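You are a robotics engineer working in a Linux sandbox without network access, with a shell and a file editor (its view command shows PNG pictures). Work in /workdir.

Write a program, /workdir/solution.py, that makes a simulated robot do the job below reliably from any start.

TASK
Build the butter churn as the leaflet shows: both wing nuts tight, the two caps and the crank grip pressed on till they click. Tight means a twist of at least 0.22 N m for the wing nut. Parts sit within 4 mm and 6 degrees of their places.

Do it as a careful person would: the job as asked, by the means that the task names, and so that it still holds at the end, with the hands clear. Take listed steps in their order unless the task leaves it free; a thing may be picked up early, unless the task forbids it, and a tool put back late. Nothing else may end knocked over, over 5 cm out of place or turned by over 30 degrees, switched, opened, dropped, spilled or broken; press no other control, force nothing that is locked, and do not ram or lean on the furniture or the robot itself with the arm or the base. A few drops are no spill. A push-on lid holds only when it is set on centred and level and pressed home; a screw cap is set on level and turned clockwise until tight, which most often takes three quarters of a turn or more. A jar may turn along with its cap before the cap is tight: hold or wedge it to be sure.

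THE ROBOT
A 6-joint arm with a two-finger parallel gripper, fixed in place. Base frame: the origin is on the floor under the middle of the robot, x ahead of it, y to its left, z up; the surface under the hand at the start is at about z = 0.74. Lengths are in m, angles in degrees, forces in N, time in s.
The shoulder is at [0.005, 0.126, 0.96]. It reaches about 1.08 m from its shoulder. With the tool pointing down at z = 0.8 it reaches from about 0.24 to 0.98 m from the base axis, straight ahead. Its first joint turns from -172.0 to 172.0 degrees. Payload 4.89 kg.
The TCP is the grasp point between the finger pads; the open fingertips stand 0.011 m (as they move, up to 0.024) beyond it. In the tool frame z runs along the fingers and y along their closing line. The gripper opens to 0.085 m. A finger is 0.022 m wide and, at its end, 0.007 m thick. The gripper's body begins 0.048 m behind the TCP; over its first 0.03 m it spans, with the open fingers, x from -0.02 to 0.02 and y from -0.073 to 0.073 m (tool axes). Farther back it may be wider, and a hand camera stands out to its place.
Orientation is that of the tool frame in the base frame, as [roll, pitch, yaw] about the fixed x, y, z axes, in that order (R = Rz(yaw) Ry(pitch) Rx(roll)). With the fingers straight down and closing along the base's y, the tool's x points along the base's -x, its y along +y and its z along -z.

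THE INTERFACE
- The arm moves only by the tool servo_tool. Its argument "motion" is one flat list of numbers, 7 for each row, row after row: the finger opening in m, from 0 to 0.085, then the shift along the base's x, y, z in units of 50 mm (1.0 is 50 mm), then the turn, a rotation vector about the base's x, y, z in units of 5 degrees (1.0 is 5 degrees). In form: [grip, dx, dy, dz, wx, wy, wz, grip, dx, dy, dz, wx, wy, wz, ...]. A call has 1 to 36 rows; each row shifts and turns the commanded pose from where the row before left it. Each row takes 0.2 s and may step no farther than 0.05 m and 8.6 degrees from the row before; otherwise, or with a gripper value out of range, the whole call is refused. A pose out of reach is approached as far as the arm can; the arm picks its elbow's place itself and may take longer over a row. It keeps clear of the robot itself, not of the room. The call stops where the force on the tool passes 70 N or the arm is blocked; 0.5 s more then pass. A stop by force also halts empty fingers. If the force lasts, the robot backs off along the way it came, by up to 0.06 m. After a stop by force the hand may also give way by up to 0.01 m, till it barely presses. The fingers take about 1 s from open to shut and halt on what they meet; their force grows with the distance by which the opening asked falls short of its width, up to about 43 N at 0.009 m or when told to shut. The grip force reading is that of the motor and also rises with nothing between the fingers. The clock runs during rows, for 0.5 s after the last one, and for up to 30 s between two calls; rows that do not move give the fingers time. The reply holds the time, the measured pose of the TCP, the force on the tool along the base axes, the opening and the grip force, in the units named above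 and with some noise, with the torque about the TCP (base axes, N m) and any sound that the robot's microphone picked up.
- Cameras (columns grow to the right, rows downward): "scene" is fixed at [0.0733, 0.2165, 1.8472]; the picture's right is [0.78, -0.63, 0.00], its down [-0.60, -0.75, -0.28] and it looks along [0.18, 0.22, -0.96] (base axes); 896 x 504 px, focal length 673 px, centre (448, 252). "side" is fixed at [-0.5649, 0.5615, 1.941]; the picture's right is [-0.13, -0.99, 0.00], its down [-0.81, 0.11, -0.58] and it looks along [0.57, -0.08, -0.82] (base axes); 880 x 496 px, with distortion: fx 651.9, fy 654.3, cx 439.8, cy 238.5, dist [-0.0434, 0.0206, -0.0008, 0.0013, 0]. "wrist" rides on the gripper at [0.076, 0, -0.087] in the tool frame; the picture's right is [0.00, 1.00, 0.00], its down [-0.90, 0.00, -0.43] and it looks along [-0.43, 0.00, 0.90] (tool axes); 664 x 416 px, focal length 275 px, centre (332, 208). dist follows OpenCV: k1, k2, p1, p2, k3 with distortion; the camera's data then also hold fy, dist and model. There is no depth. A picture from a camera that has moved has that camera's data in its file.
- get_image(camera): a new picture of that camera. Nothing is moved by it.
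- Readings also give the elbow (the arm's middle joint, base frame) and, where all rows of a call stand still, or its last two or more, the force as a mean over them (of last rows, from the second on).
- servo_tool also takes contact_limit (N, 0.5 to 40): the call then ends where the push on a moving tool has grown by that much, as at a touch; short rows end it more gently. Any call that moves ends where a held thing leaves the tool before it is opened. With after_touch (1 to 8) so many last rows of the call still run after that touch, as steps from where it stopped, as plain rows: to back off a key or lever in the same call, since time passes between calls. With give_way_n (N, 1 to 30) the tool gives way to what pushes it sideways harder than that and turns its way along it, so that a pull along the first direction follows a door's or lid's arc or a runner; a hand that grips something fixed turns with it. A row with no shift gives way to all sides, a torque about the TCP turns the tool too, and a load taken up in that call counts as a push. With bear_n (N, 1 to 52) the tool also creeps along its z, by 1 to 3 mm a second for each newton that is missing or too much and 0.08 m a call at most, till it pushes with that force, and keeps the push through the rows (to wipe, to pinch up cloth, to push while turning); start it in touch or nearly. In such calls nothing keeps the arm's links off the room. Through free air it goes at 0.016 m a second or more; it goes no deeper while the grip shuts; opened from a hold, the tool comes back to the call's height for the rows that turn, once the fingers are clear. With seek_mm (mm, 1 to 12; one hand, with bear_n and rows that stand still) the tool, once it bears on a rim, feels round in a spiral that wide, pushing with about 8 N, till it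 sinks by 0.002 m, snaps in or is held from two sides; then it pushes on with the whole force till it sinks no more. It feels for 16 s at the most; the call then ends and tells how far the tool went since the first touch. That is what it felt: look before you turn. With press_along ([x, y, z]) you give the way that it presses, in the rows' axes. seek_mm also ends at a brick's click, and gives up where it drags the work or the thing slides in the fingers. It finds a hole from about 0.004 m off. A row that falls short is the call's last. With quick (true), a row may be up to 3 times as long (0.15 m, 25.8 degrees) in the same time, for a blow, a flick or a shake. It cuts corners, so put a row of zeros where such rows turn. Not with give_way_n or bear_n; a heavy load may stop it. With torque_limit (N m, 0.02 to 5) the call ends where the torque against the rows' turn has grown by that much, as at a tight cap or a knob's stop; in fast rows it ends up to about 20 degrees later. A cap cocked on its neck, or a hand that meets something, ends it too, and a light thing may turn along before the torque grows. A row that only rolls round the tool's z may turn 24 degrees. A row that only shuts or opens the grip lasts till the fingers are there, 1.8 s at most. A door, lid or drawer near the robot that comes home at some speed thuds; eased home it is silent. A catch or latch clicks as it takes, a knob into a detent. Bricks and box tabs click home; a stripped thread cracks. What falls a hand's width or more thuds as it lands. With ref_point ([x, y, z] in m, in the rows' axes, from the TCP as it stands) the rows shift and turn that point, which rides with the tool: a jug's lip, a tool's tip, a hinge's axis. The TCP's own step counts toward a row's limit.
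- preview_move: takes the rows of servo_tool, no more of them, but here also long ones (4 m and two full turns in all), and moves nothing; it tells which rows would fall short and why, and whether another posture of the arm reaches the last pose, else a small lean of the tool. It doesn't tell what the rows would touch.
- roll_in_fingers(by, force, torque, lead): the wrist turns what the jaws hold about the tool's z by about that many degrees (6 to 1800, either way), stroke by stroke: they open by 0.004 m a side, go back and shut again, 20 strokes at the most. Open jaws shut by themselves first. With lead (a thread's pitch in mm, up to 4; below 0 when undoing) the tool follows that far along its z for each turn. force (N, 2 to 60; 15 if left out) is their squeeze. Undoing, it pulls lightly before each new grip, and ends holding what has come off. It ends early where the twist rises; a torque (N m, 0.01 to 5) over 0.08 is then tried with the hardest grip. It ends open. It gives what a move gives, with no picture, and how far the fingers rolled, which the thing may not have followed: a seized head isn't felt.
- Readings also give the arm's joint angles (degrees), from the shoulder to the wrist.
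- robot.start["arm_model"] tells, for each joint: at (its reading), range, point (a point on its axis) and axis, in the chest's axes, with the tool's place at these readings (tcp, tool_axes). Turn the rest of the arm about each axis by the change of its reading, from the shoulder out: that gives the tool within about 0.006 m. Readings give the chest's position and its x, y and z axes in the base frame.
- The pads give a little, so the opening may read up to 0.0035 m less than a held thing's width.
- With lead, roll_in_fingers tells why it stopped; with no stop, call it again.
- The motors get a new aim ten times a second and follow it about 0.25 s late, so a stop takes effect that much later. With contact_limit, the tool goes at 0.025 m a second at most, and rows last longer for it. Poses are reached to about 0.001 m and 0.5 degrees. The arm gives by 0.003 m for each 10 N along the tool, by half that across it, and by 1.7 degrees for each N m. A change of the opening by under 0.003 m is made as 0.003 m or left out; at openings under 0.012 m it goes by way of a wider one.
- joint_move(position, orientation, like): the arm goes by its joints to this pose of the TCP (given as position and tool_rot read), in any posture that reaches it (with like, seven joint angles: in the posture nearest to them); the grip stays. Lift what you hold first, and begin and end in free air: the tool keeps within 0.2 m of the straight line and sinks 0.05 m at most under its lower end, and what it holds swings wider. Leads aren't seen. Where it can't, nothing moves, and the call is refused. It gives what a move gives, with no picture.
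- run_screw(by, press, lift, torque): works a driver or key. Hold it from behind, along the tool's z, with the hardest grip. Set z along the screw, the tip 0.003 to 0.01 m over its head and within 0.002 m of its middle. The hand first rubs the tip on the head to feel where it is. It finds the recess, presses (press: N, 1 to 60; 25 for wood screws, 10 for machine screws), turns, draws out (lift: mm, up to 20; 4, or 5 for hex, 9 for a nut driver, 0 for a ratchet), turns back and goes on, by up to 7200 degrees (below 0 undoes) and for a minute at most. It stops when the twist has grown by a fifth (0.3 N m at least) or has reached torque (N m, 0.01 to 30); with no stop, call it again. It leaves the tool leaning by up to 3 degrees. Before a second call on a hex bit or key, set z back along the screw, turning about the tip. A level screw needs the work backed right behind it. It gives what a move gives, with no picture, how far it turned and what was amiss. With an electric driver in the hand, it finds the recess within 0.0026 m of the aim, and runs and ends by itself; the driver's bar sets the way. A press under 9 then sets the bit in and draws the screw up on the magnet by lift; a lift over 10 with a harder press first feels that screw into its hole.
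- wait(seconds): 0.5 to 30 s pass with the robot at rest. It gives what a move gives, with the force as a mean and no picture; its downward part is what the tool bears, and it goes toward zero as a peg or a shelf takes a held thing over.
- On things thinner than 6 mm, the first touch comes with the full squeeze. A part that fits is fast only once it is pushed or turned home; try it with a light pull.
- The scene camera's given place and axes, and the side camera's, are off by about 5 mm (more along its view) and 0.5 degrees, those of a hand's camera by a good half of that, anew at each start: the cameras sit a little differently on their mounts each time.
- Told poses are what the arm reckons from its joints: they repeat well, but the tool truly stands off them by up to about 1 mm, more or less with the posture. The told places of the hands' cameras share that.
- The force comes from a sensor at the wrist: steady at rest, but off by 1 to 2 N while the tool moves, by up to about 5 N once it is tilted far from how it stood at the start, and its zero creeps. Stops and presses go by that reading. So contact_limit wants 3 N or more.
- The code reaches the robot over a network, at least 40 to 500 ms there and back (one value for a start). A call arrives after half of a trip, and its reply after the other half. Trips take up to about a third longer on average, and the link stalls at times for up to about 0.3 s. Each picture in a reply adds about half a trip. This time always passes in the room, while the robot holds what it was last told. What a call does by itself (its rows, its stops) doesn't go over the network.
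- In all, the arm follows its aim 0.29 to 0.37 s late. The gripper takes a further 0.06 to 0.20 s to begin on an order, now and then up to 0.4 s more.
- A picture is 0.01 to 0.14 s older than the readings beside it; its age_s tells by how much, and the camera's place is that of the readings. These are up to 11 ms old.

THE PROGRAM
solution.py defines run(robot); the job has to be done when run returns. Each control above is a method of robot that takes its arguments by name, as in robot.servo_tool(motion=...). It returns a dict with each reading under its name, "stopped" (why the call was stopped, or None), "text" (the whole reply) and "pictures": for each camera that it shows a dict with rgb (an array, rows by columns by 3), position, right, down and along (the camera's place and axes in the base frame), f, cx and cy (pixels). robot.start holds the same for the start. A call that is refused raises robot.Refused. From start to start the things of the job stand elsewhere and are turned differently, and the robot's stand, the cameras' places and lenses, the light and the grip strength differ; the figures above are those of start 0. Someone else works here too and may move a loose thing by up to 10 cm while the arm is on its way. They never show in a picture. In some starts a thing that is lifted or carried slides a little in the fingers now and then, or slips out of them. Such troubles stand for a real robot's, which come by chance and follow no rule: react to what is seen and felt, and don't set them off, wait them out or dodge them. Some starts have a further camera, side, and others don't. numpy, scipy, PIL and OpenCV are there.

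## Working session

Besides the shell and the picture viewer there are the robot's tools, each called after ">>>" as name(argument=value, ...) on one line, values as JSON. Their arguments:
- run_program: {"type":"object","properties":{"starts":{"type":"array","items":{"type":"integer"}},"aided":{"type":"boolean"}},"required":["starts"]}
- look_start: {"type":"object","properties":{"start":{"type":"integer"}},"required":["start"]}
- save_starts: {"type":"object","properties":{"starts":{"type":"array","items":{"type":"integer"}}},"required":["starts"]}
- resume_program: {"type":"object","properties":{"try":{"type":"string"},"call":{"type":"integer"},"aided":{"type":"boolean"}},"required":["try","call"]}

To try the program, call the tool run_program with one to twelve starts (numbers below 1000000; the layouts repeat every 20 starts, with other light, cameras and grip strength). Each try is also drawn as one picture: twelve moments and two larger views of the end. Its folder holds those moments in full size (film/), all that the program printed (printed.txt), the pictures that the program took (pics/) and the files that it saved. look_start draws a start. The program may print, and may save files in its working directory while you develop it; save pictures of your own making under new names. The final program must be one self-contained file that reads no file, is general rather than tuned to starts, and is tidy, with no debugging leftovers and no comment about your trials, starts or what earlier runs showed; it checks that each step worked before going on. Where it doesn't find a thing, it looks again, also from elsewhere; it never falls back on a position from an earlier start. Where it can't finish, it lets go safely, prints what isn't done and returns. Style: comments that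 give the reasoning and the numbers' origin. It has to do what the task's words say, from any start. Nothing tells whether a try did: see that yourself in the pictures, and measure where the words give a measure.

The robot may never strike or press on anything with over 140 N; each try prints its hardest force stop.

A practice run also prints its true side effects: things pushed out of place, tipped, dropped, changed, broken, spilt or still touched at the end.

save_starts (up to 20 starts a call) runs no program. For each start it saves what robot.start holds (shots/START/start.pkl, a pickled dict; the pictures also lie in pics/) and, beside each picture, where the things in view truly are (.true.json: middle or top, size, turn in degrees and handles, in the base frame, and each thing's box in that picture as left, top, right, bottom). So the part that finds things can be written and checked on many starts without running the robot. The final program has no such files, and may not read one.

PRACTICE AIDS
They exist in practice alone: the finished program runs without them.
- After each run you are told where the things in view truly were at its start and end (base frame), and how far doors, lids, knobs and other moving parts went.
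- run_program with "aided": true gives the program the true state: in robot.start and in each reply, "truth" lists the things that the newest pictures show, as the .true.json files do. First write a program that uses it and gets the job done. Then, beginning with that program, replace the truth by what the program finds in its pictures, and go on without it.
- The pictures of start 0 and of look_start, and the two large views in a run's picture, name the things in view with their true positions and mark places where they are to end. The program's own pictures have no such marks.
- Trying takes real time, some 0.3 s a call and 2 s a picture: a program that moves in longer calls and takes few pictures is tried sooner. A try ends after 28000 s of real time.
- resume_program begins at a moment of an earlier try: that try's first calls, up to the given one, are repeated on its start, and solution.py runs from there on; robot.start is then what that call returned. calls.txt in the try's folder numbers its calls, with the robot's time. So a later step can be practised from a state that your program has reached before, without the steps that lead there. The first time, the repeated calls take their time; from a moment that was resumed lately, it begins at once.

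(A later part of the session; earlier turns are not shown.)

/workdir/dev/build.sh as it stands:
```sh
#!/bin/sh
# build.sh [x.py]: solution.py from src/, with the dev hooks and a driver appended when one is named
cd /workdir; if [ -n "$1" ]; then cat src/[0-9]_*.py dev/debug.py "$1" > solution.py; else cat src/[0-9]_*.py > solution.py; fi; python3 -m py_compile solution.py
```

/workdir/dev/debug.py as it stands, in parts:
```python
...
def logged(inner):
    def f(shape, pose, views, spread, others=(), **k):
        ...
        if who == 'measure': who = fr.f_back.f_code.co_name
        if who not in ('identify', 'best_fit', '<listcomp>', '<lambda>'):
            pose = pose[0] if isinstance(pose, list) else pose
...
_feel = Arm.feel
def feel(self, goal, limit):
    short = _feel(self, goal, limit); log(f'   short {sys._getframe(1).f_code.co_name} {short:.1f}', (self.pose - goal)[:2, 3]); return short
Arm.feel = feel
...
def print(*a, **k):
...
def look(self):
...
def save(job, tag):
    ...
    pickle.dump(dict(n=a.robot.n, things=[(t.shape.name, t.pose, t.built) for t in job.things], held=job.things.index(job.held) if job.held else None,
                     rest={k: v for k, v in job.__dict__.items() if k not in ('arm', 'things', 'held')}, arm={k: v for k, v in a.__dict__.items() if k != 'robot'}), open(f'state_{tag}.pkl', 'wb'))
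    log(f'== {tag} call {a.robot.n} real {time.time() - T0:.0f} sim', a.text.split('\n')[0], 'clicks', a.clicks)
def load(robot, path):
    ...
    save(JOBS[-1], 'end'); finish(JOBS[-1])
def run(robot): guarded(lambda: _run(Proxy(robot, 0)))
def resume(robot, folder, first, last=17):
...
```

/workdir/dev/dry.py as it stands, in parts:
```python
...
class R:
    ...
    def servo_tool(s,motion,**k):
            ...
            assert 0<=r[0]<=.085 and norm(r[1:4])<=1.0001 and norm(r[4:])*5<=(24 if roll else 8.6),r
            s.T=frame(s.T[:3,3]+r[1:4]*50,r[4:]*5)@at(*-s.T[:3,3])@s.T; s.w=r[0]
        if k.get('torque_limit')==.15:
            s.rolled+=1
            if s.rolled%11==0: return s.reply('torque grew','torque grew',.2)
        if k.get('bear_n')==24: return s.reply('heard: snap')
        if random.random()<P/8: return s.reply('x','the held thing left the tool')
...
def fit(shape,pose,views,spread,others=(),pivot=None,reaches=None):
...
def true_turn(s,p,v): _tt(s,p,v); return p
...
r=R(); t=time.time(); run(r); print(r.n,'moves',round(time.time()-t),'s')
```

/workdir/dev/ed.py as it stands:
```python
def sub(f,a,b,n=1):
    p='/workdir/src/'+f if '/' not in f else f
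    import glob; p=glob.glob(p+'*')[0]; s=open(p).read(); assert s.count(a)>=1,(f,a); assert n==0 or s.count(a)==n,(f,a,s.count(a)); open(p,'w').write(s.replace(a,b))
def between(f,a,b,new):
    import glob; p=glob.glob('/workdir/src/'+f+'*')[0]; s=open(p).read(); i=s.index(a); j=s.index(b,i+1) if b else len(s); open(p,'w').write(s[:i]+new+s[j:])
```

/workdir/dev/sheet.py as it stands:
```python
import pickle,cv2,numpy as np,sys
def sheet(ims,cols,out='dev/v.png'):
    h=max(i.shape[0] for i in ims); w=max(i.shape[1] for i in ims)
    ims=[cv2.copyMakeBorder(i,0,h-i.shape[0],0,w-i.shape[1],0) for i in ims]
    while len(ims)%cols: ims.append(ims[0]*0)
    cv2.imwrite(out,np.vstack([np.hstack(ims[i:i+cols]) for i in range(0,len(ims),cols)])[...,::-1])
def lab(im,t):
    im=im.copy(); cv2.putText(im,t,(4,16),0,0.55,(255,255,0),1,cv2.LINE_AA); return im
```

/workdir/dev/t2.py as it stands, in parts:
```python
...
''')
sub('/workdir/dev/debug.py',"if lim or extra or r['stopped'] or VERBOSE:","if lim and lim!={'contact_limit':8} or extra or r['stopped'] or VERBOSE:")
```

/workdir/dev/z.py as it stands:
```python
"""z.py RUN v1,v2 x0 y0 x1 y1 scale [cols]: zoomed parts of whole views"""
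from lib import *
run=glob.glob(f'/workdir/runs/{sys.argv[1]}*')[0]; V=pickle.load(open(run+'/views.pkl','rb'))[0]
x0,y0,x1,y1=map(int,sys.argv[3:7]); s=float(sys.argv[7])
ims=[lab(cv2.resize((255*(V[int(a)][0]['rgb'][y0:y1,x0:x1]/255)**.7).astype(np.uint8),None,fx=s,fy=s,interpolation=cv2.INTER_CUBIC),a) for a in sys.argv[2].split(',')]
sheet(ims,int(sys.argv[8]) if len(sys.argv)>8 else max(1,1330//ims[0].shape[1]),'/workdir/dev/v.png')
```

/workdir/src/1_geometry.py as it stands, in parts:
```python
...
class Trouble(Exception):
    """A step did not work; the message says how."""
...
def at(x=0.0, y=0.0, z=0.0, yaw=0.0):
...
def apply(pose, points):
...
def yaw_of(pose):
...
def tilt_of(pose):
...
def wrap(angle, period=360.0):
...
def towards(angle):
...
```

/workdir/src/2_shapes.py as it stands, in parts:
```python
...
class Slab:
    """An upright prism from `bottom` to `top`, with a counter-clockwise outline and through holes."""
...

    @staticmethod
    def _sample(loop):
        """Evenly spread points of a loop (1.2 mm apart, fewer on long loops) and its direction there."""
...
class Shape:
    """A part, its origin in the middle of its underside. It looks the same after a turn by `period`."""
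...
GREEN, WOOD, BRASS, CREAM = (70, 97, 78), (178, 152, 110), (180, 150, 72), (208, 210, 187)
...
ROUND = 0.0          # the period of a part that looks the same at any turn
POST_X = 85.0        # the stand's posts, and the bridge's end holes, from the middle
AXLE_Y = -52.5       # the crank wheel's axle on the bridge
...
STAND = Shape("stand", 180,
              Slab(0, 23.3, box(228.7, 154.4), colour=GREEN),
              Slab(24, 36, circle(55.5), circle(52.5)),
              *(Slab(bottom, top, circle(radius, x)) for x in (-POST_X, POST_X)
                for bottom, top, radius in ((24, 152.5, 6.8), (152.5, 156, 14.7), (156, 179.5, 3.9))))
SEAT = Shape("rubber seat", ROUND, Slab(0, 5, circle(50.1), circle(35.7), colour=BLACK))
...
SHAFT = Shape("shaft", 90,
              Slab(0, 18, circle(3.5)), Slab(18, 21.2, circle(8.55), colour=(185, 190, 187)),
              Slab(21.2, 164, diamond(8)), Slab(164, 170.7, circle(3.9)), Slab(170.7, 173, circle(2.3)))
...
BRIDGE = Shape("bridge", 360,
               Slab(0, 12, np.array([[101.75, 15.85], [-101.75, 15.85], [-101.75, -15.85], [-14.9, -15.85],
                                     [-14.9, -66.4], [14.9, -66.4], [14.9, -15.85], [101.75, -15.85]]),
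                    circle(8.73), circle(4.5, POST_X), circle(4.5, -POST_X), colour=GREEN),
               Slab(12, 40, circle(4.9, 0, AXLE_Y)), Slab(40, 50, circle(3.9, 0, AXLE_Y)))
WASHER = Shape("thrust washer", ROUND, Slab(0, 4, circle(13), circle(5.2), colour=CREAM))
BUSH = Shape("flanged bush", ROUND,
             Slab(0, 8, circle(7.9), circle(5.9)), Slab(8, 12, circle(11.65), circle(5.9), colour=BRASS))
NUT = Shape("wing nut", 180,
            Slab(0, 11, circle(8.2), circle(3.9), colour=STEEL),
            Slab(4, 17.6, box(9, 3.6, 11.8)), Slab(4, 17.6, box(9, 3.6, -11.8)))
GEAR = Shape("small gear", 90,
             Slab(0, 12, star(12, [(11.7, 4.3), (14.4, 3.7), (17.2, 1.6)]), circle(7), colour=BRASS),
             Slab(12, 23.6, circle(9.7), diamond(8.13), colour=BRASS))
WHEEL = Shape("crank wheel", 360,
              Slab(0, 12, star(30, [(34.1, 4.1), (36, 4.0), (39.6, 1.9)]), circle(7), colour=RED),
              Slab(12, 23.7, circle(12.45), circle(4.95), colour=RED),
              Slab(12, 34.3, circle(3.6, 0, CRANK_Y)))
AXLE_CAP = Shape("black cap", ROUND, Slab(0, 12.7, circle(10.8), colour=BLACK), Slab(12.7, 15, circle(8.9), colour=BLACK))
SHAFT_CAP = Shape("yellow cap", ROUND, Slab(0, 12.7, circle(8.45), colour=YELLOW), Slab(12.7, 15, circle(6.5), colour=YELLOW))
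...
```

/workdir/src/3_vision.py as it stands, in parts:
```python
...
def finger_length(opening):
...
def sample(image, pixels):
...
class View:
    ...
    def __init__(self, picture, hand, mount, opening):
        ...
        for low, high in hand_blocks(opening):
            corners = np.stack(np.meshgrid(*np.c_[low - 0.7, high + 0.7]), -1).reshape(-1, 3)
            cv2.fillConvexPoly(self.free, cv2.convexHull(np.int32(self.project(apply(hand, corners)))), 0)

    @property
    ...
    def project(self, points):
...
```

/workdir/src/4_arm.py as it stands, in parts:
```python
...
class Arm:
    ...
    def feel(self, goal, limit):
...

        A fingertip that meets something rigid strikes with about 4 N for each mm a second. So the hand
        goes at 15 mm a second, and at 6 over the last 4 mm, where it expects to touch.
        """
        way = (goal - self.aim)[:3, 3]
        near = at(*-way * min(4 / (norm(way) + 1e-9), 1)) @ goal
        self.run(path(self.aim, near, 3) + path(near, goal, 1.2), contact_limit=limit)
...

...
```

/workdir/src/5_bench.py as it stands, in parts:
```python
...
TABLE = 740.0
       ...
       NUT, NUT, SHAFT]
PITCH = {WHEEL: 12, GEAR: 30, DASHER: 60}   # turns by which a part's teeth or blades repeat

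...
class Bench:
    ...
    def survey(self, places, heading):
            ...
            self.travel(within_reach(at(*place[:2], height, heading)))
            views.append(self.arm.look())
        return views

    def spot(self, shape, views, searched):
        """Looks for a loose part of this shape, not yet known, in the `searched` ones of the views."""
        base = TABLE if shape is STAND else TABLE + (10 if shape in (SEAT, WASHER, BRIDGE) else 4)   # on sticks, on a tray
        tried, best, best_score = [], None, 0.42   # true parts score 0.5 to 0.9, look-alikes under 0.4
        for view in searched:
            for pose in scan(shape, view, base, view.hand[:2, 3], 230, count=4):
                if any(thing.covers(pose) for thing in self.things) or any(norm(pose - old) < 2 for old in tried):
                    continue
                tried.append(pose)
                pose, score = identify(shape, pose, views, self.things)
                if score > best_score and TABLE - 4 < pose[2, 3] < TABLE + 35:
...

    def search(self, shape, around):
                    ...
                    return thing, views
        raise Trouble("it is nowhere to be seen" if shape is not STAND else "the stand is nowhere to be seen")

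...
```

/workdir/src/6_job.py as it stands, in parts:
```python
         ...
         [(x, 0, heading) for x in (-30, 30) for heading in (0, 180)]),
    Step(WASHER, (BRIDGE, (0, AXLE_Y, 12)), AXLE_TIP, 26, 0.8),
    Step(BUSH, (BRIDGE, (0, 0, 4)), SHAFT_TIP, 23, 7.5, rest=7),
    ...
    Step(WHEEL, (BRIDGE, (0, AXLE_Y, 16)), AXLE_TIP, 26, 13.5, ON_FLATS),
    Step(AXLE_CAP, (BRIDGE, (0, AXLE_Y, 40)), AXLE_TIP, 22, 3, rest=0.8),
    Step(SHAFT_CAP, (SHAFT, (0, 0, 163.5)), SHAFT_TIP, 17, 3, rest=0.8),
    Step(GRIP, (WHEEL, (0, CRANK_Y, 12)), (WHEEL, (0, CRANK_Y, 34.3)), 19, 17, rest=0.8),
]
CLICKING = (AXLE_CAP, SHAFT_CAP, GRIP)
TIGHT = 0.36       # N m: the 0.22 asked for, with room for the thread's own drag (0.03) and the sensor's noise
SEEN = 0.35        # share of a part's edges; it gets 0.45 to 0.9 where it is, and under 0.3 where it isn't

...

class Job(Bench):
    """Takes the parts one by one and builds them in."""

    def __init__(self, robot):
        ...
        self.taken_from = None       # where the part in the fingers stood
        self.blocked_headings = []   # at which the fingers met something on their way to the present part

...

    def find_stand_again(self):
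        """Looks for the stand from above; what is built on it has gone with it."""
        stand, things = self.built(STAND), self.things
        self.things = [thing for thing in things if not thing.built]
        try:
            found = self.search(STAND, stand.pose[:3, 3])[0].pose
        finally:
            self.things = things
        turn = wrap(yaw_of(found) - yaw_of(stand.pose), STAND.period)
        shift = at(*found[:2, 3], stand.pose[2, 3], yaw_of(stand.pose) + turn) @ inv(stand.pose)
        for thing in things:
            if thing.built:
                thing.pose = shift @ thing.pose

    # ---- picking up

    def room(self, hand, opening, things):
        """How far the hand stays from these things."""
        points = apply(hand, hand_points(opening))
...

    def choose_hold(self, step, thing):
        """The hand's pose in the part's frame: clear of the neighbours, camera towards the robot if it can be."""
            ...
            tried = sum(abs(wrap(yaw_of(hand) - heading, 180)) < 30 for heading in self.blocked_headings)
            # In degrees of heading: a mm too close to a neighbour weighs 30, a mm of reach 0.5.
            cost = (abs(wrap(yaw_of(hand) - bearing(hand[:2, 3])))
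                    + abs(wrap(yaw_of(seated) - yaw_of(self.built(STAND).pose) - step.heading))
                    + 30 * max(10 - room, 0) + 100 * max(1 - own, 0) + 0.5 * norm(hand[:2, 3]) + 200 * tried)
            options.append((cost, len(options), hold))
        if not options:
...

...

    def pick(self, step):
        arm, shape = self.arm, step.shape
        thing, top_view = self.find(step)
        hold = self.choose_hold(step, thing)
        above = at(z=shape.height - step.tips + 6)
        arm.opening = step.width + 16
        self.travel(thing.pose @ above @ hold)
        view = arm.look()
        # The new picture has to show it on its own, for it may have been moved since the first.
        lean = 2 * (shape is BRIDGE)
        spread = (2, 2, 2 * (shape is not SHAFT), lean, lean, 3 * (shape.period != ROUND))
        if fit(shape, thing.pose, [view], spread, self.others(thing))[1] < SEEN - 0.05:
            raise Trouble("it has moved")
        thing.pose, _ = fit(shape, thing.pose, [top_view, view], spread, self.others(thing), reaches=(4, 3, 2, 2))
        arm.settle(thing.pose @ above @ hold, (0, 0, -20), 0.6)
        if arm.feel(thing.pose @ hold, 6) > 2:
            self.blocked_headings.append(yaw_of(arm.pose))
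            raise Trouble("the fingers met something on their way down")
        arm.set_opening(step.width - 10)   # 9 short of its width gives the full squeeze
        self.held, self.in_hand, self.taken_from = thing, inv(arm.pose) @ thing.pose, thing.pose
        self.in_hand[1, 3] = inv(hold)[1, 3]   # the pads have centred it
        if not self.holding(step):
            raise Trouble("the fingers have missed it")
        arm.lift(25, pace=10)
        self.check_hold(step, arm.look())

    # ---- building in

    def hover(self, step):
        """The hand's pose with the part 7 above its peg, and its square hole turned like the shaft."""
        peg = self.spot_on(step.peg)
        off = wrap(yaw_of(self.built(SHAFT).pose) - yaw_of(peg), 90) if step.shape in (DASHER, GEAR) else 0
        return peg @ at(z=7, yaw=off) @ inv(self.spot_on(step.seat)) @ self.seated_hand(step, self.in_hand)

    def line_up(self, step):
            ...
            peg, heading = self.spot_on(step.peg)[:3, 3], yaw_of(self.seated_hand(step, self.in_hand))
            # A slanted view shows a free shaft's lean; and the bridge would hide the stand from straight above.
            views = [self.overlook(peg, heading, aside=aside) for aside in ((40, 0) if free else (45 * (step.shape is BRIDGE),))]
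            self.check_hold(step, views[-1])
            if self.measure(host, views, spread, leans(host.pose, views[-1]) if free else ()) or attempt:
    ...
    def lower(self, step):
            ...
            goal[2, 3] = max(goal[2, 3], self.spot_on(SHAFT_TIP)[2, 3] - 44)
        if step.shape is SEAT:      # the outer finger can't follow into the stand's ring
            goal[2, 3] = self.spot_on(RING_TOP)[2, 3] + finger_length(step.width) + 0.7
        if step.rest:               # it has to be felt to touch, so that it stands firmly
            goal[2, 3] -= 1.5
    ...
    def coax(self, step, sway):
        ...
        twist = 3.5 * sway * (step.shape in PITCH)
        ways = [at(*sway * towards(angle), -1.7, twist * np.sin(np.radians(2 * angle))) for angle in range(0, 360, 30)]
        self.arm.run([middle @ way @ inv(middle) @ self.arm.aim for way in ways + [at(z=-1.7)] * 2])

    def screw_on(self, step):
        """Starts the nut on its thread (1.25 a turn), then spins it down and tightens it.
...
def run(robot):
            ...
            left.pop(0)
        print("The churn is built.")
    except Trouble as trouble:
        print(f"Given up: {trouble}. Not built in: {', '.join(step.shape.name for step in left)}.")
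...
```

```bash
cd /workdir && cp -r src dev/src_024 && cat > dev/e1.py <<'EOF'
from ed import *
# --- shapes
sub('2_','''    @staticmethod
    def _sample(loop):''','''    def moved(self, pose):
        outline, *holes = (apply(pose, np.c_[loop, np.zeros(len(loop))])[:, :2] for loop in self.loops)
        return Slab(self.bottom + pose[2, 3], self.top + pose[2, 3], outline, *(hole[::-1] for hole in holes),
                    colour=self.colour)

    @staticmethod
    def _sample(loop):''')
# --- vision
sub('3_','''            corners = np.stack(np.meshgrid(*np.c_[low - 0.7, high + 0.7]), -1).reshape(-1, 3)
            cv2.fillConvexPoly(self.free, cv2.convexHull(np.int32(self.project(apply(hand, corners)))), 0)
''','''            self.cover(apply(hand, np.stack(np.meshgrid(*np.c_[low - 0.7, high + 0.7]), -1).reshape(-1, 3)))

    def cover(self, corners):
        """Marks what lies behind a body with these corners as not shown."""
        cv2.fillConvexPoly(self.free, cv2.convexHull(np.int32(self.project(corners))), 0)
''')
# --- arm
sub('4_','''    def feel(self, goal, limit):''','''    def feel(self, goal, limit, doubt=4.0):''')
sub('4_','''goes at 15 mm a second, and at 6 over the last 4 mm, where it expects to touch.''','''goes at 15 mm a second, and at 6 over the last stretch, of length `doubt`, where it expects to touch.''')
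sub('4_','min(4 / (norm(way) + 1e-9), 1)','min(doubt / (norm(way) + 1e-9), 1)')
# --- bench
sub('5_','''            views.append(self.arm.look())
        return views
''','''            views.append(self.arm.look())
            for slab in self.held.shape.slabs if self.held else ():
                views[-1].cover(apply(self.arm.pose @ self.in_hand,
                                      [(*xy, z) for xy in slab.loops[0] for z in (slab.bottom, slab.top)]))
        return views
''')
sub('5_','''        base = TABLE if shape is STAND else TABLE + (10 if shape in (SEAT, WASHER, BRIDGE) else 4)   # on sticks, on a tray
        tried, best, best_score = [], None, 0.42   # true parts score 0.5 to 0.9, look-alikes under 0.4
''','''        base = TABLE + (10 if shape in ON_STICKS else 4 if shape in KIT else 0)   # a tray's floor is 4 thick
        known, tried = self.others(self.held), []
        best, best_score = None, 0.42   # true parts score 0.5 to 0.9, look-alikes under 0.4
''')
sub('5_','thing.covers(pose) for thing in self.things)','thing.covers(pose) for thing in known)')
sub('5_','identify(shape, pose, views, self.things)','identify(shape, pose, views, known)')
sub('5_','''raise Trouble("it is nowhere to be seen" if shape is not STAND else "the stand is nowhere to be seen")''','''raise Trouble(f"the {shape.name} is nowhere to be seen")''')
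sub('5_','''PITCH = {''','''ON_STICKS = (SEAT, WASHER, BRIDGE)          # flat parts are laid out on wooden sticks, 8 high, to be gripped
PITCH = {''')
# --- job
sub('6_','Step(WASHER, (BRIDGE, (0, AXLE_Y, 12)), AXLE_TIP, 26, 0.8)','Step(WASHER, (BRIDGE, (0, AXLE_Y, 12)), AXLE_TIP, 26, -4)')
sub('6_','AXLE_TIP, 22, 3, rest=0.8)','AXLE_TIP, 22, 3, rest=1.8)')
sub('6_','SHAFT_TIP, 17, 3, rest=0.8)','SHAFT_TIP, 17, 3, rest=1.3)')
sub('6_','19, 17, rest=0.8)','19, 17, rest=1.8)')
sub('6_','TIGHT = 0.36 ','TIGHT = 0.33 ')
sub('6_','''class Job(Bench):''','''def wood_under(hand, width, view):
    """The share of the ground swept by the shutting fingers where the view shows a stick in their way."""
    top = TABLE + 12
    if hand[2, 3] - finger_length(width) > top + 0.5:
        return 0.0
    ground = [(x, side * (width / 2 + y), top - hand[2, 3])
              for x in range(-15, 16, 3) for y in range(1, 17, 2) for side in (-1, 1)]
    return np.mean(likeness(sample(view.image, view.project(apply(hand, ground))), WOOD) > 0.6)


class Job(Bench):''')
sub('6_','''        self.blocked_headings = []   # at which''','''        self.placed = None           # the present step's part, once it is let go on its seat
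        self.blocked_headings = []   # at which''')
between('6_','    def find_stand_again','    # ---- picking up','''    def find_stand_again(self):
        """Looks for the stand from above, with the large parts that are built on it and have gone with it."""
        stand, things = self.built(STAND), self.things
        large = [thing for thing in things if thing.built and thing.shape.radius > 45]
        churn = Shape("stand", max(thing.shape.period for thing in large),
                      *(slab.moved(inv(stand.pose) @ thing.pose) for thing in large for slab in thing.shape.slabs))
        self.things = [thing for thing in things if not thing.built]
        try:
            found = self.search(churn, stand.pose[:3, 3])[0].pose
        finally:
            self.things = things
        turn = wrap(yaw_of(found) - yaw_of(stand.pose), churn.period)
        shift = at(*found[:2, 3], stand.pose[2, 3], yaw_of(stand.pose) + turn) @ inv(stand.pose)
        for thing in things:
            if thing.built:
                thing.pose = shift @ thing.pose

''')
sub('6_','def choose_hold(self, step, thing):','def choose_hold(self, step, thing, view=None):')
sub('6_','''            # In degrees of heading: a mm too close to a neighbour weighs 30, a mm of reach 0.5.
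''','''            wood = wood_under(hand, step.width, view) if view else 0
            # In degrees of heading: a mm too close to a neighbour weighs 30, a mm of reach 0.5, 1 % of wood 30.
''')
sub('6_','''+ 0.5 * norm(hand[:2, 3]) + 200 * tried)''','''+ 0.5 * norm(hand[:2, 3])
                    + 3000 * wood + 200 * tried)''')
between('6_','    def pick(self, step):','    # ---- building in','''    def pick(self, step):
        arm, shape = self.arm, step.shape
        thing, top_view = self.find(step)
        hold = self.choose_hold(step, thing, top_view)
        above = at(z=shape.height - step.tips + 6)
        arm.opening = step.width + 16
        self.travel(thing.pose @ above @ hold)
        view = arm.look()
        # Two views give its height too; it may have come off its stick.
        lean, others = 2 * (shape is BRIDGE), self.others(thing)
        spread = np.array((2, 2, 2 * (shape is not SHAFT), lean, lean, 3 * (shape.period != ROUND)))
        starts = [at(z=-fall) @ thing.pose for fall in ((0, 8) if shape in ON_STICKS else (0,))]
        pose, _ = best_fit(shape, starts, [top_view, view], spread, others, reaches=(4, 3, 2, 2))
        # The new picture has to show it on its own, for it may have been moved since the first.
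        if fit(shape, pose, [view], spread / 4, others, reaches=(2, 2))[1] < SEEN - 0.05:
            raise Trouble("it has moved")
        thing.pose = pose
        arm.settle(pose @ above @ hold, (0, 0, -20), 0.6)
        spare = max(-step.tips, 0)   # fingertips that are to reach below the part may meet the ground first
        if arm.feel(pose @ hold, 6, 4 + spare) > 2 + spare:
            self.blocked_headings.append(yaw_of(arm.pose))
            raise Trouble("the fingers met something on their way down")
        if arm.stopped:   # they grow longer as they shut
            arm.aim = at(z=1.2) @ arm.aim
        arm.set_opening(step.width - 10)   # 9 short of its width gives the full squeeze
        self.held, self.in_hand, self.taken_from = thing, inv(arm.pose) @ pose, pose
        self.in_hand[1, 3] = inv(hold)[1, 3]   # the pads have centred it
        if not self.holding(step):
            raise Trouble("the fingers have missed it")
        arm.lift(25, pace=10)
        self.check_hold(step, arm.look())

''')
sub('6_','''        if arm.stopped:   # they grow longer as they shut
            arm.aim = at(z=1.2) @ arm.aim
''','''        if arm.stopped:   # they grow longer as they shut
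            arm.run([at(z=1.2) @ arm.aim])
''')
sub('6_','''            # A slanted view shows a free shaft's lean; and the bridge would hide the stand from straight above.
            views = [self.overlook(peg, heading, aside=aside) for aside in ((40, 0) if free else (45 * (step.shape is BRIDGE),))]
''','''            if step.shape is BRIDGE:   # it would hide the stand from straight above, and its arm hides one side
                views = [self.overlook(peg, heading, POST_X + 10, -70 * self.in_hand[1, 1])]
            else:                      # a slanted view shows a free shaft's lean
                views = [self.overlook(peg, heading, aside=aside) for aside in ((40, 0) if free else (0,))]
''')
sub('6_','''        if step.shape is SEAT:      # the outer finger can't follow into the stand's ring
            goal[2, 3] = self.spot_on(RING_TOP)[2, 3] + finger_length(step.width) + 0.7
''','''        # The fingertips must stay above the seat, and the outer one can't follow the rubber seat into the stand's ring.
        floor = self.spot_on(RING_TOP if step.shape is SEAT else step.seat)[2, 3]
        goal[2, 3] = max(goal[2, 3], floor + finger_length(step.width) + 0.7)
''')
sub('6_','''        ways = [at(*sway * towards(angle), -1.7, twist * np.sin(np.radians(2 * angle))) for angle in range(0, 360, 30)]
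        self.arm.run([middle @ way @ inv(middle) @ self.arm.aim for way in ways + [at(z=-1.7)] * 2])
''','''        ways = [at(*sway * towards(angle), -1.7, twist * np.sin(np.radians(2 * angle))) for angle in range(0, 360, 30)]
        ways += ways[::-1] + [at(z=-1.7)] * 2   # there and back, or the shaft is rolled round in its bush
        self.arm.run([middle @ way @ inv(middle) @ self.arm.aim for way in ways])
''')
between('6_','    def screw_on(self','def run(robot):','''    def let_go(self, step):
        """Opens the hand; the part now counts as built in. A nut is first started on its thread (1.25 a turn)."""
        arm, seat = self.arm, self.seat(step)
        if step.shape is NUT:
            arm.run([at(z=-1) @ arm.aim] * 2)
            sink = (STROKE_END - wrist_roll(arm.aim)) / 360 * 1.25
            arm.roll(STROKE_END, 8, self.in_hand[:3, 3], sink, torque_limit=TIGHT)
        self.placed, self.held = self.held, None
        self.placed.pose, self.placed.built = at(*seat[:3, 3], yaw_of(arm.pose @ self.in_hand)), True
        arm.set_opening(PAST_WINGS if step.shape is NUT else step.width + 10)
        self.rise()

    def take_back(self, reason):
        """The part that was let go is not on its seat after all, and is to be picked up anew."""
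        self.placed.built, self.placed = False, None
        raise Trouble(reason)

    def screw_home(self, step):
        """Turns the nut on, half a turn for each grip, until the twist has grown by TIGHT. That takes six turns."""
        arm, nut, seat = self.arm, self.placed, self.seat(step)

        def stroke_start(hand):   # the nut can be gripped alike after each half turn
            return STROKE_END - 180 + wrap(wrist_roll(hand) - STROKE_END, 180)

        # The hand keeps its height; the arm gives easily by the 0.6 that the nut sinks in a stroke.
        hand = at(*seat[:2, 3], seat[2, 3] + step.tips + finger_length(step.width), yaw_of(nut.pose) - 22.5)
        hand = hand @ at(yaw=wrist_roll(hand) - stroke_start(hand))
        self.travel(hand)
        arm.settle(hand, (0, 0, 0), step.play)
        for _ in range(18):
            arm.set_opening(step.width - 10)
            if abs(arm.width - step.width) > 3.5:
                break
            arm.roll(STROKE_END, 10, torque_limit=TIGHT)
            nut.pose, arm.opening = at(*seat[:3, 3], yaw_of(arm.pose) + 22.5), PAST_WINGS
            if "torque grew" in arm.text:
                arm.set_opening(PAST_WINGS)
                self.rise()
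                return
            arm.roll(stroke_start(arm.aim), 21)
        arm.set_opening(PAST_WINGS)
        nut.pose = at(z=step.rest) @ nut.pose
        self.take_back("it has not taken its thread")

    def press(self, step, forces, clicks=np.inf):
        """Presses on a part with one force after the other, until `clicks` clicks have been heard in all.

        It takes the fingertips, for in the grip the part would slide at about 20 N; on the bush they stand
        astride the shaft's flats. Returns how far above its seat the part is then felt to be.
        """
        arm, bush = self.arm, step.shape is BUSH
        arm.opening = 12.5 if bush else 2
        home = self.spot_on(step.seat) @ at(z=step.shape.height + finger_length(arm.opening), yaw=45 if bush else 90)
        arm.run([arm.aim])
        self.travel(at(z=step.rest + 6) @ home)
        arm.feel(at(z=step.rest - 2.5) @ home, 4)
        for force in forces:
            if arm.clicks >= clicks or (arm.pose - home)[2, 3] < -4:
                break
            arm.run([arm.aim] * 5, bear_n=force)
        proud = (arm.pose - home)[2, 3]
        arm.run([arm.aim] * 4, bear_n=1)
        # As the load leaves the fingers the robot may stop, taking it for a lost part; a plain run shrugs that off.
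        arm.run([at(z=height) @ arm.aim for height in (6, 12, 12)])
        self.rise()
        return proud

    def press_home(self, step):
        """The bush, which is silent, gets the full push; the others no more than it takes to make them click."""
        due = [other for other in STEPS[:STEPS.index(step) + 1] if other.shape in CLICKING]
        proud = self.press(step, RISING_FORCES, len(due)) if due else self.press(step, (30, 50, 50))
        if abs(proud) > 3:
            self.placed.pose = at(z=max(proud, 0)) @ self.placed.pose
            self.take_back("it was not felt to go home")
        for earlier in due[:-1]:   # one of them may have popped off again
            if self.arm.clicks < len(due):
                self.press(earlier, RISING_FORCES, len(due))

    def confirm(self, step):
        """Checks in two pictures that the part is on its seat, within the 4 mm and 6 degrees allowed."""
        shape, thing, views = step.shape, self.placed, [self.arm.look()]
        views.append(self.overlook(apply(thing.pose, [0, 0, shape.height]), yaw_of(self.arm.aim), shape.radius))
        seat = at(*self.seat(step)[:3, 3], yaw_of(thing.pose))
        # The dark gap round the rubber seat makes it look larger, and so higher, than it is.
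        spread = (1, 1, 0.1, 0.3, 0.3, 0) if shape is SEAT else (1, 1, 0.5, 0.7, 0.7, 3)
        starts = leans(seat, views[1]) if shape is SHAFT else [at(z=up) @ seat for up in ((0,) if shape is SEAT else (0, 8, 16))]
        pose, share = best_fit(shape, starts, views, spread, self.others(thing))
        if share < SEEN:
            pose, share = best_fit(shape, starts, views[1:], spread, self.others(thing))
        if share < SEEN:
            if not step.rest:   # one that was felt to go home is fast, and must not be pulled at
                self.take_back("it is not seen on its seat")
            return
        turned = shape is WHEEL and abs(wrap(yaw_of(true_turn(shape, pose, views[1])) - yaw_of(self.seat(step)))) > 5
        if turned or norm((pose - seat)[:3, 3]) > 3.5 or tilt_of(pose) > 5:
            thing.pose = pose
            if step.rest:
                raise Trouble("it is not home yet")
            self.take_back("it sits off its place")
        thing.pose = pose if shape is SHAFT else at(*pose[:2, 3], seat[2, 3], yaw_of(pose))

    def attempt(self, step):
        """Takes the part on from where the last attempt left it."""
        if not self.held and not self.placed:
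            self.pick(step)
        if self.held:
            self.line_up(step)
            self.lower(step)
            self.let_go(step)
        if step.shape is NUT:
            self.screw_home(step)
        elif step.rest:
            self.press_home(step)
        if step.shape not in CLICKING:
            self.confirm(step)

    def recover(self, step):
        """After a trouble: lets the hand go free, and forgets a hold that it no longer has."""
        arm = self.arm
        arm.run([arm.aim] * 2)
        if self.held and not self.holding(step):
            self.held.pose, self.held = self.taken_from, None
        if not self.held:
            arm.set_opening(PAST_WINGS if step.shape is NUT else step.width + 16)
        arm.aim = arm.pose
        self.rise()

    def carry_out(self, step):
        self.placed, self.blocked_headings = None, []
        for attempts_left in range(4, -1, -1):
            try:
                return self.attempt(step)
            except Trouble as trouble:
                print(f"The {step.shape.name}: {trouble}.")
                self.recover(step)
                if not attempts_left:
                    raise Trouble(f"the {step.shape.name} could not be built in") from trouble

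    def withdraw(self):
        """Puts back what the hand still holds, and takes the hand clear."""
        arm = self.arm
        if self.held:
            back = self.taken_from @ inv(self.in_hand)
            self.travel(at(z=25) @ back)
            arm.feel(back, 5)
            self.held.pose, self.held = self.taken_from, None
            arm.set_opening(arm.width + 12)
        arm.lift(max(SURVEY_HEIGHT - arm.aim[2, 3], 0))


''')
sub('6_','''SEEN = 0.35 ''','''STROKE_END = 110   # the last joint's angle at which a stroke on a nut ends, 60 short of its stop
PAST_WINGS = 46    # the opening at which the fingers turn freely round a nut's wings (span 33)
RISING_FORCES = (10, 17, 24, 31, 38, 45, 52, 52)   # push fits take 5 to 45 N; the robot presses with 52 at most
SEEN = 0.35 ''')
sub('6_','''        print("The churn is built.")
''','''        unheard = len(CLICKING) - job.arm.clicks
        print("The churn is built." if unheard <= 0 else f"The churn is built, but {unheard} of its push fits did not click.")
''')
sub('/workdir/dev/debug.py','''def feel(self, goal, limit):
    short = _feel(self, goal, limit)''','''def feel(self, goal, *a):
    short = _feel(self, goal, *a)''')
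sub('/workdir/dev/debug.py',"if who not in ('identify', 'best_fit', '<listcomp>', '<lambda>'):","if who not in ('identify', 'best_fit', '<listcomp>', '<lambda>', 'true_turn'):")
sub('/workdir/dev/debug.py',"if k not in ('arm', 'things', 'held')}","if k not in ('arm', 'things', 'held', 'placed')}")
sub('/workdir/dev/dry.py',"k.get('torque_limit')==.15","k.get('torque_limit')")
sub('/workdir/dev/dry.py',"s.w=r[0]","s.w=max(r[0],.0165) if r[0]==.007 else r[0]")
EOF
cd dev && python3 e1.py && python3 dry.py 0 0 | tail; python3 dry.py 2 0.15 | tail -20
```

```text
The flanged bush: it was not felt to go home.
The flanged bush: it was not felt to go home.
The flanged bush: it was not felt to go home.
The flanged bush: it was not felt to go home.
The flanged bush: it was not felt to go home.
Given up: the flanged bush could not be built in. Not built in: flanged bush, wing nut, wing nut, small gear, crank wheel, black cap, yellow cap, crank grip.
273 moves 3 s
The rubber seat: it is not in the fingers.
The pot: it is not in the fingers.
The shaft: it is not in the fingers.
The dasher: a move was cut short (the held thing left the tool).
The dasher: a move was cut short (the held thing left the tool).
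The bridge: it is not in the fingers.
The flanged bush: it was not felt to go home.
The flanged bush: it is not in the fingers.
The flanged bush: it was not felt to go home.
The flanged bush: it is not in the fingers.
The flanged bush: it was not felt to go home.
Given up: the flanged bush could not be built in. Not built in: flanged bush, wing nut, wing nut, small gear, crank wheel, black cap, yellow cap, crank grip.
246 moves 3 s
```

```bash
cd /workdir/dev && python3 - <<'EOF'
from ed import *
sub('/workdir/dev/dry.py',"        if k.get('bear_n')==24:","        if k.get('bear_n') in (30,50): s.T[2,3]-=1.5\n        if k.get('bear_n')==24:")
EOF
python3 dry.py 0 0 | tail -3; python3 dry.py 3 0.12 | tail -12; cat > t1.py <<'EOF'
exec(open('lib.py').read())
SH={s.name:s for s in [STAND,*KIT]}
def state(run,tag):
    S=pickle.load(open(f'/workdir/runs/{run}/state_{tag}.pkl','rb')); j=Job.__new__(Job); j.__dict__.update(S['rest']); j.things=[]
    for n,p,b in S['things']: j.things.append(Thing(SH[n],p)); j.things[-1].built=b
    j.held=None; j.blocked_headings=[]
    V,C,mount=pickle.load(open(f'/workdir/runs/{run}/views.pkl','rb'))
    return j,(lambda n:View(V[n][0],V[n][1],mount,V[n][2])),C
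if __name__=='__main__':
  for run,tag,vs,hold in (('024_start8',7,(67,68),BRIDGE),('024_start12',11,(97,98),NUT),('024_start11',12,None,GEAR)):
    j,view,C=state(run,tag)
    if vs is None: n=[c[0] for c in C if c[1]=='shaft' and c[4]<.35][0]; vs=(n+1,n+2)
    c=[c for c in C if c[1]==hold.name and c[0]==vs[0]-1][0]; in_hand=inv(view(c[0]).hand)@c[2]
    held=[t for t in j.things if t.shape is hold and not t.built][0]; j.things.remove(held)
    class A:
        it=iter(range(vs[0],vs[0]+20))
        def look(s): v=view(next(s.it)); s.pose=v.hand; print('  view',v.hand[:3,3]); return v
    j.arm=A(); j.travel=lambda g:None; j.held=held; j.in_hand=in_hand
    t=time.time(); _id=identify
    def identify(*a):
        p,s=_id(*a); print('    ',p[:3,3],round(yaw_of(p),1),round(s,2)); return p,s
    j.find_stand_again(); identify=_id; p=j.built(STAND).pose; print(run,p[:3,3],yaw_of(p),round(time.time()-t))
EOF
python3 t1.py
```

```text
The churn is built.
360 moves 4 s
The shaft: it is not in the fingers.
The dasher: it sits off its place.
The splash lid: a move was cut short (the held thing left the tool).
The bridge: a move was cut short (the held thing left the tool).
The yellow cap: the fingers have missed it.
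The churn is built.
391 moves 5 s
  view [ 242.9  546.7 1049.6]
  view [ 313.9  509.3 1050.6]
     [507.73 372.81 744.36] 49.7 0.1
     [443.9 420.7 740. ] 47.8 0.0
     [548.9 483.7 740. ] 84.5 0.0
     [ -3.1 738.7 740. ] 44.1 0.0
     [274.9 527.3 740. ] 128.6 0.0
     [265.9 593.3 740. ] 44.1 0.0
     [583.9 323.3 740. ] 55.1 0.0
  view [ 101.2  621.2 1049.6]
     [274.9 527.3 740. ] 128.6 0.0
     [265.9 593.3 740. ] 44.1 0.0
     [583.9 323.3 740. ] 55.1 0.0
     [278.2 528.2 740. ] 169.0 0.0
     [-102.8  612.2  740. ] 132.2 0.0
     [-129.8  588.2  740. ] 135.9 0.0
     [-84.8 591.2 740. ] 132.2 0.0
  view [ 109.   421.2 1050.2]
     [278.2 528.2 740. ] 169.0 0.0
     [-103.31  610.04  743.52] 133.6 0.09
     [-134.09  593.54  735.66] 135.0 0.09
     [-85.26 593.68 742.58] 130.8 0.1
     [-78.08 523.15 748.87] 133.8 0.07
     [-59.  502.2 740. ] 139.6 0.0
     [-104.18  551.23  752.31] 43.1 0.07
     [-157.16  533.08  746.9 ] 28.8 0.07
  view [ 285.8  328.1 1050.1]
     [-78.08 523.15 748.87] 133.8 0.07
     [-59.  502.2 740. ] 139.6 0.0
     [-104.18  551.23  752.31] 43.1 0.07
     [-157.16  533.08  746.9 ] 28.8 0.07
     [277.74 528.68 739.66] 129.6 0.61
     [168.11 492.11 737.07] 44.7 0.11
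     [217.75 483.46 746.88] 134.0 0.12
     [ 78.8 373.1 740. ] 135.9 0.0
024_start8 [277.74 528.68 740.41] -50.38963005722865 41
  view [ 318.2  527.6 1051.3]
  view [ 383.9  481.9 1050.8]
     [353.35 508.72 740.93] -63.7 0.62
     [342.23 530.65 743.08] -63.7 0.27
     [362.51 489.54 742.2 ] -63.7 0.27
     [330.6  554.57 744.7 ] 116.3 0.21
     [340.43 534.43 742.87] -63.7 0.27
     [321.8  516.08 746.84] -47.7 0.12
     [371.22 471.97 741.67] -63.7 0.23
024_start12 [353.35 508.72 740.55] -63.66228298371255 26Traceback (most recent call last):
  File "/workdir/dev/t1.py", line 13, in <module>
    c=[c for c in C if c[1]==hold.name and c[0]==vs[0]-1][0]; in_hand=inv(view(c[0]).hand)@c[2]
      ~~~~~~~~~~~~~~~~~~~~~~~~~~~~~~~~~~~~~~~~~~~~~~~~~~~^^^
IndexError: list index out of range
```

```bash
cd /workdir/dev && cat > t2.py <<'EOF'
exec(open('t1.py').read().split("if __name__")[0])
for s in (1,3,4,5,6,9,10,11,12,13,14):
    j,view,C=state(f'024_start{s}',8)
    for i,c in enumerate(C):
        if c[1]=='thrust washer' and (C[i-1][1]!='thrust washer' or s==5 and i in (100,106)):
            v=view(c[0]); print(s,i,round(c[2][2,3]),' '.join(f'{100*wood_under(c[2]@at(0,0,19.5,h),26,v):3.0f}' for h in range(-45,135,15)))
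    for sh,st in ((NUT,10),(BUSH,9),(AXLE_CAP,14),(SHAFT_CAP,15)):
        c=[c for c in C if c[1]==sh.name][:1]
        if c: c=c[0]; print('      ',sh.name,round(100*max(wood_under(c[2]@at(x,y,STEPS[st].tips+23.8,h),STEPS[st].width,view(c[0])) for x,y,h in STEPS[st].holds)),end='')
    print()
EOF
python3 t2.py
```

```text
1 96 752   7  10   6   3   0   0   0   0   0   1   5   9
1 104 953   0   0   0   0   0   0   0   0   0   0   0   0
1 107 908   0   0   0   0   0   0   0   0   0   0   0   0
       wing nut 0       flanged bush 0       black cap 0       yellow cap 0
3 100 752   9   9   5   1   0   0   0   0   1   5   8  10
3 108 953   0   0   0   0   0   0   0   0   0   0   0   0
3 111 908   0   0   0   0   0   0   0   0   0   0   0   0
       wing nut 0       flanged bush 0       black cap 0       yellow cap 0
4 96 753   9   7   6   2   0   0   0   0   0   2   6   6
4 104 954   0   0   0   0   0   0   0   0   0   0   0   0
4 107 909   0   0   0   0   0   0   0   0   0   0   0   0
       wing nut 0       flanged bush 0       black cap 0       yellow cap 0
5 96 752   3   4   2   0   0   0   0   0   0   2   4   4
5 100 752   6   8  10  13  16  21  22  19  16  12  11   6
5 106 744   3   9  11  15  18  21  23  19  16  11   9   4

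6 96 752   8  11   7   4   0   0   0   0   0   1   5   9
6 104 954   0   0   0   0   0   0   0   0   0   0   0   0
6 107 908   0   0   0   0   0   0   0   0   0   0   0   0
       wing nut 0       flanged bush 0       black cap 0       yellow cap 0
9 96 752  12   9   9   3   0   0   0   0   0   3   9   9
9 104 953   0   0   0   0   0   0   0   0   0   0   0   0
9 107 908   0   0   0   0   0   0   0   0   0   0   0   0
       wing nut 0       flanged bush 1       black cap 0       yellow cap 1
10 96 752   6   9   6   3   0   0   0   0   0   1   5   9
10 104 953   0   0   0   0   0   0   0   0   0   0   0   0
10 107 908   0   0   0   0   0   0   0   0   0   0   0   0
       wing nut 0       flanged bush 0       black cap 0       yellow cap 0
11 96 752  10   7   6   3   0   0   0   0   0   3   8   8
11 104 953   0   0   0   0   0   0   0   0   0   0   0   0
11 107 909   0   0   0   0   0   0   0   0   0   0   0   0
       wing nut 0       flanged bush 1
12 96 752   5   6   6   3   0   0   0   0   0   1   4   6
12 104 954   0   0   0   0   0   0   0   0   0   0   0   0
12 107 908   0   0   0   0   0   0   0   0   0   0   0   0
       wing nut 0       flanged bush 0
13 96 752   6  10   6   4   0   0   0   0   0   1   5   9
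13 104 953   0   0   0   0   0   0   0   0   0   0   0   0
13 107 908   0   0   0   0   0   0   0   0   0   0   0   0
       wing nut 0       flanged bush 1       black cap 0       yellow cap 1
14 96 752  12   8   7   3   0   0   0   0   0   2   7   7
14 104 953   0   0   0   0   0   0   0   0   0   0   0   0
14 107 907   0   0   0   0   0   0   0   0   0   0   0   0
       wing nut 0       flanged bush 2       black cap 0       yellow cap 1
```

```bash
cd /workdir && dev/build.sh dev/full.py
```

```text
(no output)
```

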